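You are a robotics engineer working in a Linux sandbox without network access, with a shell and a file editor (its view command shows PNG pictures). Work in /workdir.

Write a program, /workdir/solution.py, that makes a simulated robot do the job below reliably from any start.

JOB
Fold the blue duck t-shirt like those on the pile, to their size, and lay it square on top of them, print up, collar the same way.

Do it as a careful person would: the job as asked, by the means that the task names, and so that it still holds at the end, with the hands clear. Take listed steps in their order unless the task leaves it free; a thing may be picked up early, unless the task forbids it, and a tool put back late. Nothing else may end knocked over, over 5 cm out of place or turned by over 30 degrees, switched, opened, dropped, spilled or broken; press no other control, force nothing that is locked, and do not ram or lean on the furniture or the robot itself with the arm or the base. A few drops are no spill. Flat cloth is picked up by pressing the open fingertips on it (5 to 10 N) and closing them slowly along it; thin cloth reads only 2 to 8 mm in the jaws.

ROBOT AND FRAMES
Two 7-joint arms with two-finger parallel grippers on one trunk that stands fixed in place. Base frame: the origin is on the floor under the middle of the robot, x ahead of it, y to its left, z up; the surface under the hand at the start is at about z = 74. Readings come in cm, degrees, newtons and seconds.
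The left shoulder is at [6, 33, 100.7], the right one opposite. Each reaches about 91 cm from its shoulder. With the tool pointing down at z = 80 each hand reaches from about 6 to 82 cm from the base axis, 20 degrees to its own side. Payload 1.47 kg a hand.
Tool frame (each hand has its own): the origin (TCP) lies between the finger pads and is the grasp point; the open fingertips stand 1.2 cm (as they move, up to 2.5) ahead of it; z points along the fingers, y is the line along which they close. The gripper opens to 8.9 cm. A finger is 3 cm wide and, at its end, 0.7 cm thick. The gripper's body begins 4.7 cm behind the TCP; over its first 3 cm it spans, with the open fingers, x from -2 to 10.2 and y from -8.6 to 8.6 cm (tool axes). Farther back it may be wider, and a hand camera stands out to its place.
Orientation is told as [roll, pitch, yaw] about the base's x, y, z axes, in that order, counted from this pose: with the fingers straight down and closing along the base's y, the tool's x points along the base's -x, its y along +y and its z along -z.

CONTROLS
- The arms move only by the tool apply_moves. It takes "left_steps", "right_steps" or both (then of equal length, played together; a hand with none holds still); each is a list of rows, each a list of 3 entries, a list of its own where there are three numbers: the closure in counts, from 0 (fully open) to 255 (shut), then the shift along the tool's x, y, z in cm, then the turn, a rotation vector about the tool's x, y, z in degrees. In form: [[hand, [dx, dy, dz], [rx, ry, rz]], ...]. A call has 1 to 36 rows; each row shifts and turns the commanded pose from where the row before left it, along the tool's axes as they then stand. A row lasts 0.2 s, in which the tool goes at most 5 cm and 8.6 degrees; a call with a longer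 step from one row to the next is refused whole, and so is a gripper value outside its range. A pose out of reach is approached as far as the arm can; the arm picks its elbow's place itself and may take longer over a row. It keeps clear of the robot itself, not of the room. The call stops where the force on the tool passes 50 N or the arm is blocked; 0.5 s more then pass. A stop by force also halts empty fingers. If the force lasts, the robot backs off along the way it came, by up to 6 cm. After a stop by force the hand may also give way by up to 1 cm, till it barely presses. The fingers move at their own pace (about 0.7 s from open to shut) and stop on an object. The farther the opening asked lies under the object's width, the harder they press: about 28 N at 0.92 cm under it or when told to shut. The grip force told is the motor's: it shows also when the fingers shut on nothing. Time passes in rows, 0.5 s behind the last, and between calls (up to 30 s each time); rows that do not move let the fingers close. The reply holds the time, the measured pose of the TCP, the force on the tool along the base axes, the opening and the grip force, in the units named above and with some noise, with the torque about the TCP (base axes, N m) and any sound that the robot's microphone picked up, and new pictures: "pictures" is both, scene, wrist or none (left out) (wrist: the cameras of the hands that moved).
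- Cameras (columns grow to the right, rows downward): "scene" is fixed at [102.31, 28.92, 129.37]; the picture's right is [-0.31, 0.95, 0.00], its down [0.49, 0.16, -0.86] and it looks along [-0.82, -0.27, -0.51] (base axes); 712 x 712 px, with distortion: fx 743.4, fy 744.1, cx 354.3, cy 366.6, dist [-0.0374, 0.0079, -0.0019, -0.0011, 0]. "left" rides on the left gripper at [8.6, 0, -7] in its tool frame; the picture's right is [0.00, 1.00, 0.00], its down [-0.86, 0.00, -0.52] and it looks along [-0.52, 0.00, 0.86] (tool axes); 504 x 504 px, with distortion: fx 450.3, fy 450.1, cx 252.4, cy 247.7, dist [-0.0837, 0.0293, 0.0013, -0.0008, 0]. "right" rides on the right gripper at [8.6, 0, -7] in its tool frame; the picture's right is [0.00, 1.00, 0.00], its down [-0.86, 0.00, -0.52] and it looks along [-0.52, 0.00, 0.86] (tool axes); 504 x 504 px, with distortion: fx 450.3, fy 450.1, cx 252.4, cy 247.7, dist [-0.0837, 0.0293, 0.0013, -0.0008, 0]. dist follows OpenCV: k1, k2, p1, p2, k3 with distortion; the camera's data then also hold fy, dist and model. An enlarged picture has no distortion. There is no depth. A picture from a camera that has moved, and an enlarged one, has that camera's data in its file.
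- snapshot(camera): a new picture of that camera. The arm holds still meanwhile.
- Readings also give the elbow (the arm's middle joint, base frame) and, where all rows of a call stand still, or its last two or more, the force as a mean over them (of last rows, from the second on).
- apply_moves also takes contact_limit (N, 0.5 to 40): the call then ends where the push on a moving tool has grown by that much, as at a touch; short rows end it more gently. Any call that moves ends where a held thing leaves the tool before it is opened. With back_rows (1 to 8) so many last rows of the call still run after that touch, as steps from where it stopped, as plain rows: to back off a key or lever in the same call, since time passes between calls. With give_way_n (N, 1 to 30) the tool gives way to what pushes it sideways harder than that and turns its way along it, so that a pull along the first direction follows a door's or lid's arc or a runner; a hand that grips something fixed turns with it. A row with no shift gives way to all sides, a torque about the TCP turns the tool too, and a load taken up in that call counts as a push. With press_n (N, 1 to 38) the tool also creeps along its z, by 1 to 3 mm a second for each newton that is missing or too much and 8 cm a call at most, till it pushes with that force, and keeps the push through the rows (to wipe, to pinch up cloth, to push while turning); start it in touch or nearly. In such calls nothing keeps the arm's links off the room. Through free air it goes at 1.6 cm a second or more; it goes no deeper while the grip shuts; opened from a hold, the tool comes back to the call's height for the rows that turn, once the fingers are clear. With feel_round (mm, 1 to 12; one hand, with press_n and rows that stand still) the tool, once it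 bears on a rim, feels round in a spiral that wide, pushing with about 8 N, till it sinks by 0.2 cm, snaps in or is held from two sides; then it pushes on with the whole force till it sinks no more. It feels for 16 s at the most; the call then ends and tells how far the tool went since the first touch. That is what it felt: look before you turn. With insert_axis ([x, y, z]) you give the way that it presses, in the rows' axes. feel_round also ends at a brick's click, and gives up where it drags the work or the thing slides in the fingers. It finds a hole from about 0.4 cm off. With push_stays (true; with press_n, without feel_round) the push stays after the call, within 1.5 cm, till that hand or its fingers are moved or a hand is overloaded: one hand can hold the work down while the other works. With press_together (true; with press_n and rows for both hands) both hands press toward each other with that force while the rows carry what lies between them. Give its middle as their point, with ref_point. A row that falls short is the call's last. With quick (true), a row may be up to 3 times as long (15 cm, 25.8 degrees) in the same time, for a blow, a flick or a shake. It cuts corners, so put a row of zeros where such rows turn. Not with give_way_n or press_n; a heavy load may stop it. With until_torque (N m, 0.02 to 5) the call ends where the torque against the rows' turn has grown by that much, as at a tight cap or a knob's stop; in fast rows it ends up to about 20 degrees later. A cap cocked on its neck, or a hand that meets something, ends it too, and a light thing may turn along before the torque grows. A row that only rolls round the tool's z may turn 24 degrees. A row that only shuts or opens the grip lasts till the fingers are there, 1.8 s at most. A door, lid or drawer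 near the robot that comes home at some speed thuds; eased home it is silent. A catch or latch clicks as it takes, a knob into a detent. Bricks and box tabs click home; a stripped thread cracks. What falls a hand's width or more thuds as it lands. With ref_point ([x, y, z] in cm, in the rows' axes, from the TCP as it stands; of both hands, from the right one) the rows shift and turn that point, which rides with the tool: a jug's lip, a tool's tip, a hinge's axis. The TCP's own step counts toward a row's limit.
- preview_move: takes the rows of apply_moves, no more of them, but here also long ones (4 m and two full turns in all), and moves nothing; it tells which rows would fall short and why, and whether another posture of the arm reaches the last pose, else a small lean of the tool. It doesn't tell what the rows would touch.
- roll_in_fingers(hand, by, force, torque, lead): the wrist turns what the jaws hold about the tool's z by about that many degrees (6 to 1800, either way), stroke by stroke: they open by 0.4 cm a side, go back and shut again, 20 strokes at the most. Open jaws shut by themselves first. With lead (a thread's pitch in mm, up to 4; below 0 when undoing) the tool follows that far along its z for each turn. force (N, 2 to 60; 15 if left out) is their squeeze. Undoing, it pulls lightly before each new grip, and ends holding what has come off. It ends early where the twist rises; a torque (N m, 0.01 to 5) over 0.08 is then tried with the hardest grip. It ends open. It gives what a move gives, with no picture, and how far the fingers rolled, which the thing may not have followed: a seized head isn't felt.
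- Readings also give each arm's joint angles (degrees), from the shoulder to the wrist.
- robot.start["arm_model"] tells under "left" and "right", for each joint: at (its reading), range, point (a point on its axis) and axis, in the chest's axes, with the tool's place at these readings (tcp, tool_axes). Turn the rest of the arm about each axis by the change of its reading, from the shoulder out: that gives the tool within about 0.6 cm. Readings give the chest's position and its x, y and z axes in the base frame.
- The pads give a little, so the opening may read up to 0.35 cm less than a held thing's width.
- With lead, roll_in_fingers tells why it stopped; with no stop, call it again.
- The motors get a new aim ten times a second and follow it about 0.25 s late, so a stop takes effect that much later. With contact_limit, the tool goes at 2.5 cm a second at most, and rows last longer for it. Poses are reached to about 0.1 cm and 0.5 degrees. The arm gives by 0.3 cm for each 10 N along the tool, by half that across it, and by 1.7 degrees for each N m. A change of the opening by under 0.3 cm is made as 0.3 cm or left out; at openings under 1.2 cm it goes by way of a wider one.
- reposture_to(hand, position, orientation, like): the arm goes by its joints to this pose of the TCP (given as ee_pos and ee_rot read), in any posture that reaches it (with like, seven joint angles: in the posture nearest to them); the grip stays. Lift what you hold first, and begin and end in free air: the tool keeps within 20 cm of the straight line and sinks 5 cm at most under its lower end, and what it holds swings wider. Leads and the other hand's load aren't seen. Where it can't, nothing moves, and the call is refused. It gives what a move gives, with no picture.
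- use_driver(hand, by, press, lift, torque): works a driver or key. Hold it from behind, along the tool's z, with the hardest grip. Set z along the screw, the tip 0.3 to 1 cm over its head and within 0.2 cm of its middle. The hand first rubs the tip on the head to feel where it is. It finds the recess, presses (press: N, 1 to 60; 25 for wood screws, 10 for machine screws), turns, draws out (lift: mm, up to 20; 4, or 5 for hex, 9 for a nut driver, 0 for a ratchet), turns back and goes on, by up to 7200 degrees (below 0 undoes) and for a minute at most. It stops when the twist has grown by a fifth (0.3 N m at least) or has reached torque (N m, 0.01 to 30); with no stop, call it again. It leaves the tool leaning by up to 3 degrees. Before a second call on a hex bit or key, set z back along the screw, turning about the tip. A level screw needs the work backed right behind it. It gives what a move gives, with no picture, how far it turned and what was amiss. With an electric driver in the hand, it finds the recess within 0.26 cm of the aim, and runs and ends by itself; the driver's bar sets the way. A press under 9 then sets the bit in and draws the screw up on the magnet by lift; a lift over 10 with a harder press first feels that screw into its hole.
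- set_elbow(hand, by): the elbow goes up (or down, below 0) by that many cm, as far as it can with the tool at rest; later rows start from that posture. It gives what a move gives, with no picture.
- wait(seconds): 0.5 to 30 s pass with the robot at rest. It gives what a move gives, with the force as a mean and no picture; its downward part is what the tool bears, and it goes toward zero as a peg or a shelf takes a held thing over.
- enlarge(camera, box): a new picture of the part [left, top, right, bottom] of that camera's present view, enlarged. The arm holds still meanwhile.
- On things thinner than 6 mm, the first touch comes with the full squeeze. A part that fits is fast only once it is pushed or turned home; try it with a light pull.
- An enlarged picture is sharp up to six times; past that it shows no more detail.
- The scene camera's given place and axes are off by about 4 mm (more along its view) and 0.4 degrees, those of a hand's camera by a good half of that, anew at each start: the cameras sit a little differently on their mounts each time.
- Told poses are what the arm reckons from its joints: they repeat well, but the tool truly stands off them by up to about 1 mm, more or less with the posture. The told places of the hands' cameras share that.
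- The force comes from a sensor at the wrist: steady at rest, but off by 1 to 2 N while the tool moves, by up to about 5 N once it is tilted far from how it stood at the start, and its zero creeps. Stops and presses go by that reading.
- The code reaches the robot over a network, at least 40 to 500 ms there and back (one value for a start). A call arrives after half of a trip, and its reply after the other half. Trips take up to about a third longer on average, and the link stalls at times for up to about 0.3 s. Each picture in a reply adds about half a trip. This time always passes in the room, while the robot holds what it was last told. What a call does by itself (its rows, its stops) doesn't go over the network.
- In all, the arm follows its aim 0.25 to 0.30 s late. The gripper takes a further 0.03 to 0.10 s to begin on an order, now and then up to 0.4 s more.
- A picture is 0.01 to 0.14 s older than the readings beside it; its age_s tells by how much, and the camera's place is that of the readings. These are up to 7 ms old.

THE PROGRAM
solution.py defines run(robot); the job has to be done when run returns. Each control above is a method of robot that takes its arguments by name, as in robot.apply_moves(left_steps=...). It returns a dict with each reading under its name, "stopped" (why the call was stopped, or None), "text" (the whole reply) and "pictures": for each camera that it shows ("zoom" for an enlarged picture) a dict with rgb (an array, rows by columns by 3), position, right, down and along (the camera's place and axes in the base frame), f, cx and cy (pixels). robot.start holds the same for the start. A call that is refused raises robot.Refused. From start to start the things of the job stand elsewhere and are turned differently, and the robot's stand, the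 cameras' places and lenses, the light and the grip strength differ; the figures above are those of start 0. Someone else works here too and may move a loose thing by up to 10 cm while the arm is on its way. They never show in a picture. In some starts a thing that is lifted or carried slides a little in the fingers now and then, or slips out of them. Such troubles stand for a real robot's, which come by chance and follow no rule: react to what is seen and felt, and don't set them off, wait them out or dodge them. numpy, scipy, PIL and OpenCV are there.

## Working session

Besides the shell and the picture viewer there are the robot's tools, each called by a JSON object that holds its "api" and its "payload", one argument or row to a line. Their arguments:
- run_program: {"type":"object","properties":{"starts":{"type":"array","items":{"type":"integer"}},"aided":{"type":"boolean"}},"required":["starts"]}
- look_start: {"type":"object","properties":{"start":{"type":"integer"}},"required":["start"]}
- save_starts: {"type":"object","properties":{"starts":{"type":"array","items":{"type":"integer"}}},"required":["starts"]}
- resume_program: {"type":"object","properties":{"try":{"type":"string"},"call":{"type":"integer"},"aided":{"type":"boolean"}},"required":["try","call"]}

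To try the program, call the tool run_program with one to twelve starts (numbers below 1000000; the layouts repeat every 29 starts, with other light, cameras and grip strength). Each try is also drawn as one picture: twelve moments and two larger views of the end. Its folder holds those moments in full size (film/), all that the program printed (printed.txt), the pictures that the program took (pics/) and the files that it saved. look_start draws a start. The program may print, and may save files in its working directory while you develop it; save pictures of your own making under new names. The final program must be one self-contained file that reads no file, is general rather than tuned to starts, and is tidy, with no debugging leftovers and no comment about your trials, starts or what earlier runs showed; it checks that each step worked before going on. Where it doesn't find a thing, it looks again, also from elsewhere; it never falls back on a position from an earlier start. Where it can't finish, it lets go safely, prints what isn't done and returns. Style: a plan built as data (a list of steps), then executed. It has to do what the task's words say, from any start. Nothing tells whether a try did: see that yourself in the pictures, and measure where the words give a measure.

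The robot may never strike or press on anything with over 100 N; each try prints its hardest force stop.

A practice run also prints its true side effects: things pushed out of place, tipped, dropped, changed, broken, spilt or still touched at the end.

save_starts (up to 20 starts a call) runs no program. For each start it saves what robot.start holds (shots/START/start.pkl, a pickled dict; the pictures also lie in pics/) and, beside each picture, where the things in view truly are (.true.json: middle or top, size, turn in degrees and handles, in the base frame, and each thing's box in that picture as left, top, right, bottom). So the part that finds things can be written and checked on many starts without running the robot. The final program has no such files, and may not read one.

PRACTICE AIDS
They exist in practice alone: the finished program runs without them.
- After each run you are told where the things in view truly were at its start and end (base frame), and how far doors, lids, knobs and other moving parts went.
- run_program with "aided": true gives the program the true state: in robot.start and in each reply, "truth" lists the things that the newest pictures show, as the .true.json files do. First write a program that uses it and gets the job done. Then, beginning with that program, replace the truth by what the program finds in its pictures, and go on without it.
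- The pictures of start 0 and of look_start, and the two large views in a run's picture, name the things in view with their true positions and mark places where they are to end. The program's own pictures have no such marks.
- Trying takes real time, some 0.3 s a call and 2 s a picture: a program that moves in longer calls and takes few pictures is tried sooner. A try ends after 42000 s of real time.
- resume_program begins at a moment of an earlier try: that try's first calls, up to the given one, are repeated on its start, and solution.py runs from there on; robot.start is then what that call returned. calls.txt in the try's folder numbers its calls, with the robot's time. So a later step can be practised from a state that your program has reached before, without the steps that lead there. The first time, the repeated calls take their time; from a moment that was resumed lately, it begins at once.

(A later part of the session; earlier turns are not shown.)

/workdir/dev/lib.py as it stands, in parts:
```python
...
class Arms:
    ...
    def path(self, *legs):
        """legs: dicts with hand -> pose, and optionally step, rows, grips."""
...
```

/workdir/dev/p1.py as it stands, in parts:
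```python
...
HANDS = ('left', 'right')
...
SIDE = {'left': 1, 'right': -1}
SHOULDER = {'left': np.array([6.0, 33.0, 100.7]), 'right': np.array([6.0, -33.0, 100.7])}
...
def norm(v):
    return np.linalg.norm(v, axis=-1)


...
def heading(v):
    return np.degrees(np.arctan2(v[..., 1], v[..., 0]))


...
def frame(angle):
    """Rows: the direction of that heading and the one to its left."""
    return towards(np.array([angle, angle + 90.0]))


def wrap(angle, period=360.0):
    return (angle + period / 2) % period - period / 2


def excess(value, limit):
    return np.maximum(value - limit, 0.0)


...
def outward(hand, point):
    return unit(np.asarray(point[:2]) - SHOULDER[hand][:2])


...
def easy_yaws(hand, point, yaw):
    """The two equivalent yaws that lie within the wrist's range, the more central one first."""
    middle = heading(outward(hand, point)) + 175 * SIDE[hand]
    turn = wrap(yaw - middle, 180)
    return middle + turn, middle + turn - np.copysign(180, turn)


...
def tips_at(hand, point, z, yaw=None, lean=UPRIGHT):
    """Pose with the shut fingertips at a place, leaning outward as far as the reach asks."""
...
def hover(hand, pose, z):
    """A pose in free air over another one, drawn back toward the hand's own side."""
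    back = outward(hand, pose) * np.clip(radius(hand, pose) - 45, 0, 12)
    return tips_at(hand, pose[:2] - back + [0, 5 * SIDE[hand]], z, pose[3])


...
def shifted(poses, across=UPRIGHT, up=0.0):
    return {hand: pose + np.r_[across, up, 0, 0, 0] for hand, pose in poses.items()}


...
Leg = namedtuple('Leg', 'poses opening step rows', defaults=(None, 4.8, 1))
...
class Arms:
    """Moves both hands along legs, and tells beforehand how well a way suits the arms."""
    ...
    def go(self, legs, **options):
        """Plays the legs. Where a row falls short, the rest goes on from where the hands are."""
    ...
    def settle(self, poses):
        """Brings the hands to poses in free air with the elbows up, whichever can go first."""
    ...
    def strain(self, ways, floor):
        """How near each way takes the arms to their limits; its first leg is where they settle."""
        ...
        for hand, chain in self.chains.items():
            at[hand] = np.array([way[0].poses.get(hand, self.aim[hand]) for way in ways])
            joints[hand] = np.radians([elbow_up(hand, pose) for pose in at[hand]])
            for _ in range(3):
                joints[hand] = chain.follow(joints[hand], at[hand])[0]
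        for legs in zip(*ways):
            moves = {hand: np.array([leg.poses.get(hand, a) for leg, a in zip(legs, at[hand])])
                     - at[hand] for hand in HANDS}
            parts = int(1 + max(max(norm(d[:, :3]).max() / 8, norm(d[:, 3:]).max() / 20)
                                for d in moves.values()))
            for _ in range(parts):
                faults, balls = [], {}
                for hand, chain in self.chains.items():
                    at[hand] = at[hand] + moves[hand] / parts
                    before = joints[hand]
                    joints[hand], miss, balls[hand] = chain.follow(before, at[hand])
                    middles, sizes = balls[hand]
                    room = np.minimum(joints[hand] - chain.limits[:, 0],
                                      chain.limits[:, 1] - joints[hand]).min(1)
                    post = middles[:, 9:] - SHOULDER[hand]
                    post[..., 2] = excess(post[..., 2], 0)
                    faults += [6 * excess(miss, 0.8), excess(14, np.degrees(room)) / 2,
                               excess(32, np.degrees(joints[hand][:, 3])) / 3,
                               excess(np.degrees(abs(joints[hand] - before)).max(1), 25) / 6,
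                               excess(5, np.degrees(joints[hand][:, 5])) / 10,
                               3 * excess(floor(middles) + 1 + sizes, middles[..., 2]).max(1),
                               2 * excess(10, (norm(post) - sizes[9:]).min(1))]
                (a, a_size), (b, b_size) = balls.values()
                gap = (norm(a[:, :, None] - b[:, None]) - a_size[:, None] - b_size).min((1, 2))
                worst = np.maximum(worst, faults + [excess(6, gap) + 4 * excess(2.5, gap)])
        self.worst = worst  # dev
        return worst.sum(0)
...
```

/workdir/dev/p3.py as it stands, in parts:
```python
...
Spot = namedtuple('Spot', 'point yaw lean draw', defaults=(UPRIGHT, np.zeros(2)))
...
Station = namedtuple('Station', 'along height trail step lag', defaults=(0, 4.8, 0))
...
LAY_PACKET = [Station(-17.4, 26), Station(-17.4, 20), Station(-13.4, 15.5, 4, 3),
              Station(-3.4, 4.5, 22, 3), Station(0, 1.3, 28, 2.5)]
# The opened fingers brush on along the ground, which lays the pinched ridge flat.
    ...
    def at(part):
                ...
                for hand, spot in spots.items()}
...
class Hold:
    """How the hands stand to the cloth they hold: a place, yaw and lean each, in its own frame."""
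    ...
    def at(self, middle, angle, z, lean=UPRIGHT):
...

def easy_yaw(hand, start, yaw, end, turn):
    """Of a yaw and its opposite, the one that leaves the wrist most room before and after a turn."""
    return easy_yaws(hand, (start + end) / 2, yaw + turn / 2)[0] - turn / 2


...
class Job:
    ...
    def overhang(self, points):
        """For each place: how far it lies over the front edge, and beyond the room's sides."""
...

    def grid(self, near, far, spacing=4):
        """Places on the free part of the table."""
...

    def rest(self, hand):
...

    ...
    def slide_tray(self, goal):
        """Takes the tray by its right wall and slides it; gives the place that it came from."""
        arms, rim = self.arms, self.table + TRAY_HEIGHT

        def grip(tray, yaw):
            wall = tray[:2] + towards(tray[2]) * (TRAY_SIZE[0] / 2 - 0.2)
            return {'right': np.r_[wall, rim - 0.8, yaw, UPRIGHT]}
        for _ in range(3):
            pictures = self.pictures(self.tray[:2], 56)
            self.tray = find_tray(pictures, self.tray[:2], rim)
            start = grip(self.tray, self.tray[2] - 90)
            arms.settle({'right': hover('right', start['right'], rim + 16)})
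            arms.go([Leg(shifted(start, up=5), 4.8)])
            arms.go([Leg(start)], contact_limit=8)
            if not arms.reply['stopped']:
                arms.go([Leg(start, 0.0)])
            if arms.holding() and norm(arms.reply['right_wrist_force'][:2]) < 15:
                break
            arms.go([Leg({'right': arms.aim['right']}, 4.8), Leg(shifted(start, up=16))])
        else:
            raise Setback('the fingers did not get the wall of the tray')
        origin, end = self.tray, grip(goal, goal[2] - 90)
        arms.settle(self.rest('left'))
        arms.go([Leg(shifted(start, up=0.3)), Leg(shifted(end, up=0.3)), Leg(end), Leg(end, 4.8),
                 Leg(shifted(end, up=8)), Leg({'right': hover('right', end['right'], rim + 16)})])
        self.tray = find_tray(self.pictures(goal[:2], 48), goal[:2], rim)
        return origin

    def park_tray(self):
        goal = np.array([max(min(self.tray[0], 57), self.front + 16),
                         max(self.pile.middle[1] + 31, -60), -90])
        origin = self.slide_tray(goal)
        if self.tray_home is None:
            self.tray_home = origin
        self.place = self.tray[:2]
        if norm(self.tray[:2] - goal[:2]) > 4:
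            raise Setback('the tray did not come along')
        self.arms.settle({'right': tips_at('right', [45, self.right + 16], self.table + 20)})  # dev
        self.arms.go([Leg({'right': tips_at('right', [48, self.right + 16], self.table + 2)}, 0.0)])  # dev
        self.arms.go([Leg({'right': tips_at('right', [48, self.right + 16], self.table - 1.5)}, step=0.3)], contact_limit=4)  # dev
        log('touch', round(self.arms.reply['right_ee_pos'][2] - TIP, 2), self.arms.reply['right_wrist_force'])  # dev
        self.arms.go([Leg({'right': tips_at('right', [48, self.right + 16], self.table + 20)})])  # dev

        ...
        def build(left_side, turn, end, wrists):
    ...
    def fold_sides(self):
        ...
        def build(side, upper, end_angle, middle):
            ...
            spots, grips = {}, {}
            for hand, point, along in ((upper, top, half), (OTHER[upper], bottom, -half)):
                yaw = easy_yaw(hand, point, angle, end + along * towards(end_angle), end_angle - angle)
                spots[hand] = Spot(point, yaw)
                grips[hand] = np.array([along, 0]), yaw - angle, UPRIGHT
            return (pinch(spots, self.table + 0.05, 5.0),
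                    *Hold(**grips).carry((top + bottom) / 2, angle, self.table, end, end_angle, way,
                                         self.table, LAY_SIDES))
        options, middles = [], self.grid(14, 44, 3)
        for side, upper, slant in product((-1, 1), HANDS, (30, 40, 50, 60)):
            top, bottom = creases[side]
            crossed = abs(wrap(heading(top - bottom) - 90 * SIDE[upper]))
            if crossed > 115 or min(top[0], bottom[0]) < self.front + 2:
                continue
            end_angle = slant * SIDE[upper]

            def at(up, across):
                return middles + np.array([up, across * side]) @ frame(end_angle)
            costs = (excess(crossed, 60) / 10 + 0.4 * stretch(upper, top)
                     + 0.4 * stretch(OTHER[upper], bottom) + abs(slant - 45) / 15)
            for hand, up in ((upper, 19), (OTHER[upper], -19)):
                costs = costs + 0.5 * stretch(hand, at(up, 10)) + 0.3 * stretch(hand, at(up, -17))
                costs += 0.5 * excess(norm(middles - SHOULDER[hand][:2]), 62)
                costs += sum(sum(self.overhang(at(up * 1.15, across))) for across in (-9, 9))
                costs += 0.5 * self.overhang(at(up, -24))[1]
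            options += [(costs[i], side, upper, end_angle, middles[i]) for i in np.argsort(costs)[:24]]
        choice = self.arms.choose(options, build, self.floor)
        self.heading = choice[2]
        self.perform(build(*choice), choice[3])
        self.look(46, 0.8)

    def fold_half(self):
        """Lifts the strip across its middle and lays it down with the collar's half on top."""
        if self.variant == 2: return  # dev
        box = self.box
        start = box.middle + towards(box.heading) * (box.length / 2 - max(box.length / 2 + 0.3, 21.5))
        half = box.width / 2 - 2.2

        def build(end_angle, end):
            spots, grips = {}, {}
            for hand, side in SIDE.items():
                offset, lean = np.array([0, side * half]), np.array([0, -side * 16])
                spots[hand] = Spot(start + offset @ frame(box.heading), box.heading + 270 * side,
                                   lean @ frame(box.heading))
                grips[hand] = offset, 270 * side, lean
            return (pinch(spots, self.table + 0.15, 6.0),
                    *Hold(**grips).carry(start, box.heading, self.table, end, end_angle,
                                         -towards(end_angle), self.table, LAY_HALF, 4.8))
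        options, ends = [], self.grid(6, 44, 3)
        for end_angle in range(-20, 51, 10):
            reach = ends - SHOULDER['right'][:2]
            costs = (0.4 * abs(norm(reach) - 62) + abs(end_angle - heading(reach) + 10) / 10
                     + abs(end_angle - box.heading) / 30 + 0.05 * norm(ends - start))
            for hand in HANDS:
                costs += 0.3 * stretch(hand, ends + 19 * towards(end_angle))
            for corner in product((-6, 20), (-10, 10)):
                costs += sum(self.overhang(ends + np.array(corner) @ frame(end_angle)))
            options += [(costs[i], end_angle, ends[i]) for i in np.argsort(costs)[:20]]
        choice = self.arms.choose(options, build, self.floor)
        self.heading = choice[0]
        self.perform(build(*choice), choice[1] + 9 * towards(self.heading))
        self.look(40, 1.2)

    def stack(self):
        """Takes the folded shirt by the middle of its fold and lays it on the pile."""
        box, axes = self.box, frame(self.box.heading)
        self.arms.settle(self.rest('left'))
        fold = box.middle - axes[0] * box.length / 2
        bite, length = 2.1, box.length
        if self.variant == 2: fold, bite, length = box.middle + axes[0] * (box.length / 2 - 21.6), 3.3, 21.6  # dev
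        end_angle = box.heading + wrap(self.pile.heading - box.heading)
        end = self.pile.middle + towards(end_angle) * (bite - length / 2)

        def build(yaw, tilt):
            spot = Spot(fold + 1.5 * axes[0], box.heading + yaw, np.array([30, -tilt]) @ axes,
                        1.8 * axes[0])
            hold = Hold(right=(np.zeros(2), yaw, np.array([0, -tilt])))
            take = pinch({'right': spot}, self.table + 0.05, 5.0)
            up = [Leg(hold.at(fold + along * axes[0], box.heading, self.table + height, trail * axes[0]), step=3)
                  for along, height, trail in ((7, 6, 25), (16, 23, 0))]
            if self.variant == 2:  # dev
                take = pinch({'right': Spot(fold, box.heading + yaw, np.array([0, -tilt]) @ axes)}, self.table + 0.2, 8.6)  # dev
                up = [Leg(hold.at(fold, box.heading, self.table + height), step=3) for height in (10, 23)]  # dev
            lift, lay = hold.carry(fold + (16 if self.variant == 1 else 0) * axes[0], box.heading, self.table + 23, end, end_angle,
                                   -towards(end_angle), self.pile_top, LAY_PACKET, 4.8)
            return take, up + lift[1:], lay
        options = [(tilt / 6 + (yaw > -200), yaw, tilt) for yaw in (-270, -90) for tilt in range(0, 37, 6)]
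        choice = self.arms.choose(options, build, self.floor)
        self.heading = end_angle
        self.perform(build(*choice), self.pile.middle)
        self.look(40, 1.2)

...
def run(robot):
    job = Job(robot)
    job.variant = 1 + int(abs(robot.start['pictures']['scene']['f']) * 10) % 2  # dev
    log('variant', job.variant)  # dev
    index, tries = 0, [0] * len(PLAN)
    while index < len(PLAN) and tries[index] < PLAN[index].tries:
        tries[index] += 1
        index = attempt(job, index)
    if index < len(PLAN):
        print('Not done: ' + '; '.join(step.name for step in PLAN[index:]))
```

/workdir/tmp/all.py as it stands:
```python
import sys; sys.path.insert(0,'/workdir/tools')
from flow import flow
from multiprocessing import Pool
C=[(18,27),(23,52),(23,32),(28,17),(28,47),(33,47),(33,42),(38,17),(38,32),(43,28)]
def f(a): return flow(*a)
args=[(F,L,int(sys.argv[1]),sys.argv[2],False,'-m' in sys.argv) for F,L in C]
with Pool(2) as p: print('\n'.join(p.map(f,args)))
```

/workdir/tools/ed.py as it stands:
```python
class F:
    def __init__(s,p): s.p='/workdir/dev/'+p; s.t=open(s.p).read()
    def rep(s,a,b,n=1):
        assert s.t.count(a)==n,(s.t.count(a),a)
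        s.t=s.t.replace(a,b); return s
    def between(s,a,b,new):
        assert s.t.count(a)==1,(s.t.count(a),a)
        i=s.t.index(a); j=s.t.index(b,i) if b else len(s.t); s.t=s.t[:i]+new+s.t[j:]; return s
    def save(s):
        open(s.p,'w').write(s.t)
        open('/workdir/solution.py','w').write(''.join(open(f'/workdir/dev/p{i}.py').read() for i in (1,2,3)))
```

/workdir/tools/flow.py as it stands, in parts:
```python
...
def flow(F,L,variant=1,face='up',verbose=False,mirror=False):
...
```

```bash
cd /workdir; python3 tools/flow.py 28 17 1 up -v | sed -n '/STEP lay it on/,/STEP slide/p' | cut -c1-220; python3 tools/flow.py 23 32 1 up -v | sed -n '/STEP fold it in/,/STEP slide/p' | cut -c1-220;
```

```text
STEP lay it on the pile t 165.3 real 2
  settle t=167.8 real=2  L [36.0 42.0 112.5] Fz0 o=8.9 j[-17 -30   0 119   0  91   0] R [54.5 -13.4 114.0] Fz0 o=8.9 j[ 25 -19  -7 126  28  35 -22]
choose stack 14 0 cost 0.0 strain 14.8 {7: 10.8, 10: 1.5, 11: 1.2, 12: 1.2} -270 0
  settle t=170.3 real=2  L [36.0 42.0 112.5] Fz0 o=8.9 j[-17 -30   0 119   0  91   0] R [43.0 -12.3 96.5] Fz0 o=8.9 j[ 29  -8   0 127   0  62  99]
   t=173.6 real=2  L [36.0 42.0 112.5] Fz0 o=8.9 j[-17 -30   0 119   0  91   0] R [52.3 -1.4 76.6] Fz0 o=0.4 j[ 52  30 -25 126 -57  -6 162]
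   t=181.7 real=3  L [36.0 42.0 112.5] Fz0 o=8.9 j[-17 -30   0 119   0  91   0] R [55.6 -98.2 105.3] Fz0 o=0.4 j[-73  49  25  60  50  37  -8]
   t=187.0 real=3  L [36.0 42.0 112.5] Fz0 o=8.9 j[-17 -30   0 119   0  91   0] R [28.9 -93.4 100.8] Fz0 o=3.0 j[-65  35  -7  62   4  81  17]
  settle t=189.5 real=3  L [36.0 42.0 112.5] Fz0 o=8.9 j[-17 -30   0 119   0  91   0] R [28.9 -93.4 100.8] Fz0 o=3.0 j[-65  35  -7  62   4  81  17]
  settle t=192.0 real=3  L [36.0 42.0 112.5] Fz0 o=8.9 j[-17 -30   0 119   0  91   0] R [38.6 -91.2 114.0] Fz0 o=3.0 j[-62   8   0  97  14  33 -11]
   t=193.1 real=3  L [36.0 42.0 112.5] Fz0 o=8.9 j[-17 -30   0 119   0  91   0] R [38.6 -91.2 114.0] Fz0 o=8.9 j[-62   8   0  97  14  33 -11]
look [49.0, -99.0] area 336 duck 62 True
box [49.0, -99.0] 2.0 21.5 16.3 bulge 0.0 fill 1.0 notch inf None duck [-4.0, -0.0]
stacked True [0.0, -0.0] 0.0
STEP slide the tray back t 193.1 real 3
STEP fold it in half t 143.7 real 2
choose fold_half 160 120 cost 11.0 strain 4.5 {1: 2.4, 3: 0.6, 4: 0.4, 8: 1.1} -20 [50.0, 8.5]
  settle t=146.2 real=2  L [40.8 17.5 96.6] Fz0 o=8.9 j[ 24 -17   0 134   0  62 164] R [40.0 -6.5 120.0] Fz0 o=8.9 j[ 39 -38  -4 132  12  44  -9]
  settle t=148.7 real=2  L [40.8 17.5 96.6] Fz0 o=8.9 j[ 24 -17   0 134   0  62 164] R [41.6 -8.6 96.6] Fz0 o=8.9 j[ 34  -7   0 125   0  62  74]
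   t=152.2 real=2  L [40.7 12.5 76.9] Fz0 o=0.4 j[ 29   8   6 155  26   2 149] R [50.9 4.0 76.9] Fz0 o=0.4 j[32 39  3 96 17 51 63]
   t=156.1 real=2  L [69.8 8.3 97.3] Fz0 o=0.4 j[21 40 -8 63 23 72 79] R [65.6 -4.2 97.4] Fz0 o=0.4 j[ 31  30 -12  79  20  62 123]
   t=160.4 real=3  L [46.5 21.8 96.5] Fz0 o=3.0 j[ 14  -9   2 127   0  62  85] R [37.2 -5.6 96.5] Fz0 o=3.0 j[ 88 -14 -43 128 -11  63 160]
  settle t=162.9 real=3  L [52.5 20.4 114.0] Fz0 o=3.0 j[ 17 -26  -7 130  27  39 -21] R [37.2 -5.6 96.5] Fz0 o=3.0 j[ 88 -14 -43 128 -11  63 160]
  settle t=165.4 real=3  L [52.5 20.4 114.0] Fz0 o=3.0 j[ 17 -26  -7 130  27  39 -21] R [52.5 -9.6 114.0] Fz0 o=3.0 j[ 30 -20  -6 127  26  32 -21]
   t=166.5 real=3  L [52.5 20.4 114.0] Fz0 o=8.9 j[ 17 -26  -7 130  27  39 -21] R [52.5 -9.6 114.0] Fz0 o=8.9 j[ 30 -20  -6 127  26  32 -21]
look [58.5, 5.4] area 336 duck 62 True
box [58.5, 5.4] -20.0 21.5 16.3 bulge 0.0 fill 1.0 notch inf None duck [-4.0, 0.0]
STEP lay it on the pile t 166.5 real 3
  settle t=169.0 real=3  L [36.0 42.0 112.5] Fz0 o=8.9 j[-17 -30   0 119   0  91   0] R [52.5 -9.6 114.0] Fz0 o=8.9 j[ 30 -20  -6 127  26  32 -21]
choose stack 14 0 cost 6.0 strain 30.6 {7: 22.7, 8: 0.5, 10: 2.9, 11: 2.3, 12: 2.2} -90 30
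SETBACK the arms cannot reach that
   t=171.9 real=3  L [36.0 47.0 114.9] Fz0 o=4.99 j[-18 -26  -5 112  -2  94  -6] R [46.2 -17.7 116.5] Fz0 o=4.99 j[24 -6 -2 91  0 95 -6]
  settle t=174.4 real=3  L [52.5 20.4 124.0] Fz0 o=4.99 j[ 15 -23  -5 111  18  56 -11] R [46.2 -17.7 116.5] Fz0 o=4.99 j[24 -6 -2 91  0 95 -6]
  settle t=176.9 real=3  L [52.5 20.4 124.0] Fz0 o=4.99 j[ 15 -23  -5 111  18  56 -11] R [52.5 -9.6 124.0] Fz0 o=4.99 j[ 26 -18  -4 108  17  50 -10]
   t=178.0 real=3  L [52.5 20.4 124.0] Fz0 o=8.9 j[ 15 -23  -5 111  18  56 -11] R [52.5 -9.6 124.0] Fz0 o=8.9 j[ 26 -18  -4 108  17  50 -10]
look [58.5, 5.4] area 336 duck 62 True
box [58.5, 5.4] -20.0 21.5 16.3 bulge 0.0 fill 1.0 notch inf None duck [-4.0, 0.0]
stacked False [17.6, 88.9] -22.0
STEP slide the tray back t 178.0 real 3
```

```bash
cd /workdir; python3 - <<'E'
import sys; sys.path.insert(0,'/workdir/tools')
from ed import F
f=F('p1.py')
f.rep("middle = heading(outward(hand, point)) + 175 * SIDE[hand]","middle = heading(outward(hand, point)) + 180 * SIDE[hand]")
f.rep("norm(d[:, :3]).max() / 8, norm(d[:, 3:]).max() / 20","norm(d[:, :3]).max() / 5, norm(d[:, 3:]).max() / 12")
f.rep("excess(np.degrees(abs(joints[hand] - before)).max(1), 25) / 6","excess(np.degrees(abs(joints[hand] - before)).max(1), 18) / 5")
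f.save()
f=F('p3.py')
f.rep("""            arms.settle({'right': hover('right', start['right'], rim + 16)})
""","""            arms.settle({**self.rest('left'), 'right': hover('right', start['right'], rim + 16)})
""").rep("""        arms.settle(self.rest('left'))
        arms.go([Leg(shifted(start""","""        arms.go([Leg(shifted(start""")
f.rep("Station(-3.4, 4.5, 22, 3), Station(0, 1.3, 28, 2.5)]","Station(-3.4, 4.5, 20, 3), Station(0, 1.3, 24, 2.5)]")
f.rep('''def easy_yaw(''','''def wrist_turn(hand, points, yaw):
    """How far from the middle of its range the wrist stands at a yaw."""
    return wrap(yaw - heading(points - SHOULDER[hand][:2]) - 180)


def easy_yaw(''')
f.rep("product((-1, 1), HANDS, (30, 40, 50, 60))","product((-1, 1), HANDS, range(25, 96, 10))")
f.rep(" + abs(slant - 45) / 15)"," + excess(35, slant) / 5)")
f.rep("""                costs += 0.5 * self.overhang(at(up, -24))[1]
""","""                costs += 0.5 * self.overhang(at(up, -24))[1]
                costs += excess(abs(wrist_turn(hand, at(0, 6 * side * SIDE[hand]),
                                               end_angle - 90 * SIDE[hand])), 152) / 2
            costs += abs(wrap(end_angle - heading(top - bottom))) / 60 + (upper == 'right')
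""")
f.rep("self.grid(14, 44, 3)","self.grid(11, 44, 3)").rep("for i in np.argsort(costs)[:24]]","for i in np.argsort(costs)[:12]]")
f.rep("""                spots[hand] = Spot(start + offset @ frame(box.heading), box.heading + 270 * side,
                                   lean @ frame(box.heading))
                grips[hand] = offset, 270 * side, lean
""","""                point = start + offset @ frame(box.heading)
                yaw = (heading(outward(hand, point)) + 180 * side
                       + wrist_turn(hand, point, box.heading - 90 * side))
                spots[hand] = Spot(point, yaw, lean @ frame(box.heading))
                grips[hand] = offset, yaw - box.heading, lean
""")
f.rep("for end_angle in range(-20, 51, 10):","for end_angle in box.heading + np.arange(-60, 61, 10):")
f.rep("""(0.4 * abs(norm(reach) - 62) + abs(end_angle - heading(reach) + 10) / 10
                     + abs(end_angle - box.heading) / 30 + 0.05 * norm(ends - start))""","""(0.3 * abs(norm(reach) - 60) + excess(abs(end_angle - heading(reach)), 40) / 20
                     + abs(end_angle - box.heading) / 20 + 0.1 * norm(ends - start))""")
f.rep("for i in np.argsort(costs)[:20]]","for i in np.argsort(costs)[:12]]")
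f.rep("if self.variant == 2: return  # dev","if self.variant == 2: return  # dev")
f.between("            spot = Spot(fold + 1.5","            hold = Hold(right","""            spot = Spot(fold + 1.6 * axes[0], box.heading + yaw, np.array([12, -tilt]) @ axes,
                        1.8 * axes[0])
            if self.variant == 3: spot = spot._replace(lean=np.array([26, -tilt]) @ axes)  # dev
""")
f.rep("for along, height, trail in ((7, 6, 25), (16, 23, 0))]","for along, height, trail in ((7, 6, 14), (16, 23, 0))]")
f.rep("(16 if self.variant == 1 else 0)","(0 if self.variant == 2 else 16)")
f.rep("bite, length = 2.1, box.length","bite, length = 2.3, box.length")
f.rep("job.variant = 1 + int(abs(robot.start['pictures']['scene']['f']) * 10) % 2","job.variant = (1, 2, 3, 1, 3, 1)[int(abs(robot.start['pictures']['scene']['f']) * 10) % 6]")
f.save()
E
python3 tmp/all.py 1 up | uniq
```

```text
lay it on the pile: the arms cannot reach that
== F=18 L=27 v1 up mirror=False steps=8 done=True sim=220 cpu=3
     shake the shirt: WARN fast joint 47 row 3
  choose spread 576 120 cost 4.8 strain 0.0 {} 1 -3.1 [58.0, 0.5] (0, 0)
  choose fold_sides 192 120 cost 6.4 strain 0.0 {} -1 left 85 [59.0, 0.5]
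  choose fold_half 156 120 cost 3.1 strain 2.6 {14: 2.6} 85.0 [57.0, -2.5]
     fold it in half: WARN arms close 3.2 row 4 wrist/fore
     fold it in half: WARN arms close 3.9 row 12 wrist/fore
  choose stack 14 0 cost 0.0 strain 0.0 {} -270 0
== F=23 L=52 v1 up mirror=False steps=8 done=True sim=219 cpu=3
     slide the tray : WARN arms close -2.8 row 0 knuckle/fore
     slide the tray : WARN arms close -1.4 row 0 knuckle/elbow
     slide the tray : WARN arms close -5.8 row 4 body/fore
  choose spread 576 120 cost 8.3 strain 0.0 {} 1 -48.1 [67.0, 9.5] (0, 1)
  choose fold_sides 384 120 cost 5.8 strain 0.0 {} -1 left 35 [49.0, 10.5]
  choose fold_half 156 120 cost 5.0 strain 1.0 {3: 0.4, 11: 0.3} -5.0 [47.0, 10.5]
  choose stack 14 0 cost 0.0 strain 0.6 {10: 0.6} -270 0
== F=23 L=32 v1 up mirror=False steps=8 done=True sim=218 cpu=3
     shake the shirt: WARN fast joint 46 row 3
  choose spread 576 120 cost 6.4 strain 0.0 {} 1 -33.1 [63.0, -6.5] (0, 1)
  choose fold_sides 384 120 cost 7.0 strain 0.0 {} 1 left 35 [49.0, 8.5]
  choose fold_half 156 120 cost 5.0 strain 0.9 {3: 0.4, 11: 0.5} -5.0 [47.0, 8.5]
  choose stack 14 0 cost 0.0 strain 0.0 {} -270 0
== F=28 L=17 v1 up mirror=False steps=8 done=True sim=220 cpu=3
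  choose spread 576 120 cost 7.9 strain 0.0 {} 1 -3.1 [68.0, -1.5] (0, 0)
  choose fold_sides 192 120 cost 7.1 strain 1.3 {10: 0.4, 11: 0.6} 1 left 85 [57.0, -7.5]
  choose fold_half 156 120 cost 3.5 strain 1.4 {14: 1.4} 85.0 [52.0, -7.5]
     fold it in half: WARN arms close 4.0 row 4 wrist/fore
  choose stack 14 0 cost 1.0 strain 0.0 {} -270 6
== F=28 L=47 v1 up mirror=False steps=8 done=True sim=218 cpu=3
     slide the tray : WARN arms close -2.7 row 0 knuckle/fore
     slide the tray : WARN arms close -0.9 row 0 knuckle/elbow
     slide the tray : WARN arms close -4.8 row 4 knuckle/fore
  choose spread 576 120 cost 9.7 strain 0.0 {} 1 -63.1 [68.0, 4.5] (0, 1)
  choose fold_sides 384 120 cost 12.4 strain 0.0 {} -1 right -25 [54.0, 2.5]
  choose fold_half 156 120 cost 4.5 strain 1.0 {3: 0.4, 8: 0.3} -15.0 [49.0, 8.5]
  choose stack 14 0 cost 0.0 strain 2.4 {8: 2.4} -270 0
== F=33 L=47 v1 up mirror=False steps=8 done=True sim=204 cpu=3
     slide the tray : WARN arms close -0.8 row 0 knuckle/fore
     slide the tray : WARN arms close 1.7 row 2 knuckle/elbow
     slide the tray : WARN arms close -4.6 row 4 knuckle/fore
  choose spread 576 240 cost 14.9 strain 0.0 {} 1 -63.1 [73.0, 4.5] (0, 1)
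  choose fold_sides 384 120 cost 8.0 strain 2.9 {3: 1.9, 4: 0.4, 11: 0.5} -1 right -85 [53.0, 2.5]
  choose fold_half 156 120 cost 5.5 strain 0.0 {} -75.0 [48.0, 8.5]
  choose stack 14 0 cost 1.0 strain 88.0 {7: 81.0, 8: 7.0} -90 0
  SETBACK the arms cannot reach that
== F=33 L=42 v1 up mirror=False steps=8 done=True sim=218 cpu=3
  choose spread 576 120 cost 13.4 strain 0.0 {} 1 11.9 [65.0, 15.5] (0, 0)
  choose fold_sides 192 120 cost 1.9 strain 1.3 {4: 0.7, 10: 0.6} 1 left 85 [56.0, 3.5]
  choose fold_half 156 120 cost 3.4 strain 1.1 {14: 1.1} 85.0 [54.0, -2.5]
  choose stack 14 0 cost 0.0 strain 0.0 {} -270 0
== F=38 L=17 v1 up mirror=False steps=8 done=True sim=221 cpu=3
  choose spread 576 120 cost 11.9 strain 0.0 {} 1 11.9 [70.0, 2.5] (0, 0)
  choose fold_sides 192 120 cost 2.4 strain 1.7 {3: 0.5, 10: 0.3, 11: 1.0} 1 left 95 [55.0, -7.5]
  choose fold_half 156 120 cost 3.3 strain 5.7 {14: 5.7} 85.0 [56.0, -7.5]
     fold it in half: WARN arms close 3.1 row 4 wrist/fore
     fold it in half: WARN arms close 1.6 row 4 wrist/fore
     fold it in half: WARN arms close 3.2 row 12 wrist/fore
  choose stack 14 0 cost 2.0 strain 3.9 {10: 3.9} -270 12
== F=38 L=32 v1 up mirror=False steps=8 done=True sim=220 cpu=3
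  choose spread 576 120 cost 12.7 strain 0.7 {11: 0.7} 1 11.9 [70.0, 9.5] (0, 0)
  choose fold_sides 192 120 cost 1.3 strain 2.2 {4: 0.7, 10: 1.5} 1 left 85 [55.0, 2.5]
  choose fold_half 156 120 cost 3.4 strain 0.0 {} 85.0 [50.0, -0.5]
  choose stack 14 0 cost 0.0 strain 0.1 {} -270 0
== F=43 L=28 v1 up mirror=False steps=8 done=True sim=221 cpu=3
  choose spread 576 120 cost 15.0 strain 0.7 {11: 0.7} 1 11.9 [75.0, 5.5] (0, 0)
  choose fold_sides 192 120 cost 2.8 strain 1.1 {3: 0.5, 11: 0.6} 1 left 95 [57.0, -1.5]
  choose fold_half 156 120 cost 3.5 strain 3.5 {14: 3.5} 85.0 [55.0, -1.5]
     fold it in half: WARN arms close 1.7 row 4 wrist/fore
     fold it in half: WARN arms close 2.4 row 2 wrist/fore
  choose stack 14 0 cost 0.0 strain 0.0 {} -270 0
```

```bash
cd /workdir; python3 - <<'E'
import sys; sys.path.insert(0,'/workdir/tools')
from ed import F
f=F('p3.py')
f.rep("self.arms.settle({'right': tips_at('right', [45, self.right + 16]","self.arms.settle({**self.rest('left'), 'right': tips_at('right', [45, self.right + 16]")
f.rep("range(25, 96, 10)","(25, 32, 39, 75, 80, 85)")
f.save()
E
cat > tmp/dbg.py <<'E'
import sys; sys.path.insert(0,'/workdir/tools')
import flow, numpy as np
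S=flow.S
old=S.Arms.choose
def ch(self,options,build,floor):
    if 'stack' in build.__qualname__:
        for o in options[::3]:
            way=sum(build(*o[1:]),[])
            print(o,[round(float(self.strain([way[:k]],floor)[0])) for k in range(1,len(way)+1)])
        for l in way: print(np.round(l.poses['right']))
    return old(self,options,build,floor)
S.Arms.choose=ch
print(flow.flow(33,47))
E
python3 tmp/dbg.py
```

```text
(0.0, -270, 0) [323, 424, 424, 424, 424, 424, 424, 424, 424, 424, 424, 424, 424, 424, 424, 424, 424, 424, 424, 424, 424, 424, 424, 425]
(3.0, -270, 18) [322, 371, 371, 371, 371, 371, 371, 371, 371, 371, 371, 371, 371, 371, 371, 371, 371, 371, 373, 373, 373, 373, 376, 376]
(6.0, -270, 36) [322, 371, 371, 371, 371, 371, 371, 371, 371, 371, 371, 371, 371, 371, 371, 371, 371, 373, 375, 375, 375, 376, 377, 381]
(3.0, -90, 12) [0, 0, 0, 0, 0, 0, 0, 0, 0, 0, 0, 0, 0, 0, 0, 0, 0, 0, 8, 8, 11, 95, 95, 95]
(6.0, -90, 30) [0, 0, 0, 0, 0, 0, 0, 0, 0, 0, 0, 0, 0, 0, 0, 0, 0, 1, 153, 245, 251, 252, 253, 253]
[  42.   -7.   96. -170.    0.    0.]
[  51.    6.   82. -170.  -12.  -14.]
[  51.    6.   78. -170.  -12.  -14.]
[  51.    6.   77. -170.  -12.  -14.]
[  52.    6.   77. -170.  -12.  -14.]
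[  52.    6.   77. -170.  -12.  -14.]
[  52.    5.   77. -170.  -12.  -14.]
[  52.    5.   77. -170.  -12.  -14.]
[  52.    4.   77. -170.  -12.  -14.]
[  53.    1.   82. -170.  -19.  -13.]
[  54.   -8.   99. -170.  -22.   -2.]
[  55.  -16.  104. -158.   -7.  -57.]
[  58.  -32.  106. -137.  -18.  -25.]
[  61.  -50.  106. -113.  -12.  -28.]
[ 63. -67. 106. -88.   1. -30.]
[ 63. -67. 100. -88.   1. -30.]
[ 59. -68.  96. -88.   5. -30.]
[ 48. -68.  85. -88.  21. -29.]
[ 45. -68.  82. -88.  25. -29.]
[ 44. -68.  82. -88.  25. -29.]
[ 43. -68.  82. -88.  25. -29.]
[ 40. -68.  82. -88.  25. -29.]
[ 39. -68.  90. -88.  25. -29.]
[ 37. -71. 101. -88.   0.   0.]
lay it on the pile: the arms cannot reach that
== F=33 L=47 v1 up mirror=False steps=8 done=True sim=206 cpu=8
  choose spread 576 240 cost 14.9 strain 0.0 {} 1 -63.1 [73.0, 4.5] (0, 1)
  choose fold_sides 288 120 cost 8.5 strain 1.5 {3: 0.8, 11: 0.6} -1 right -80 [56.0, 2.5]
  choose fold_half 156 120 cost 5.1 strain 0.0 {} -80.0 [51.0, 5.5]
  choose stack 14 0 cost 1.0 strain 81.4 {7: 74.4, 8: 7.0} -90 0
  SETBACK the arms cannot reach that
```

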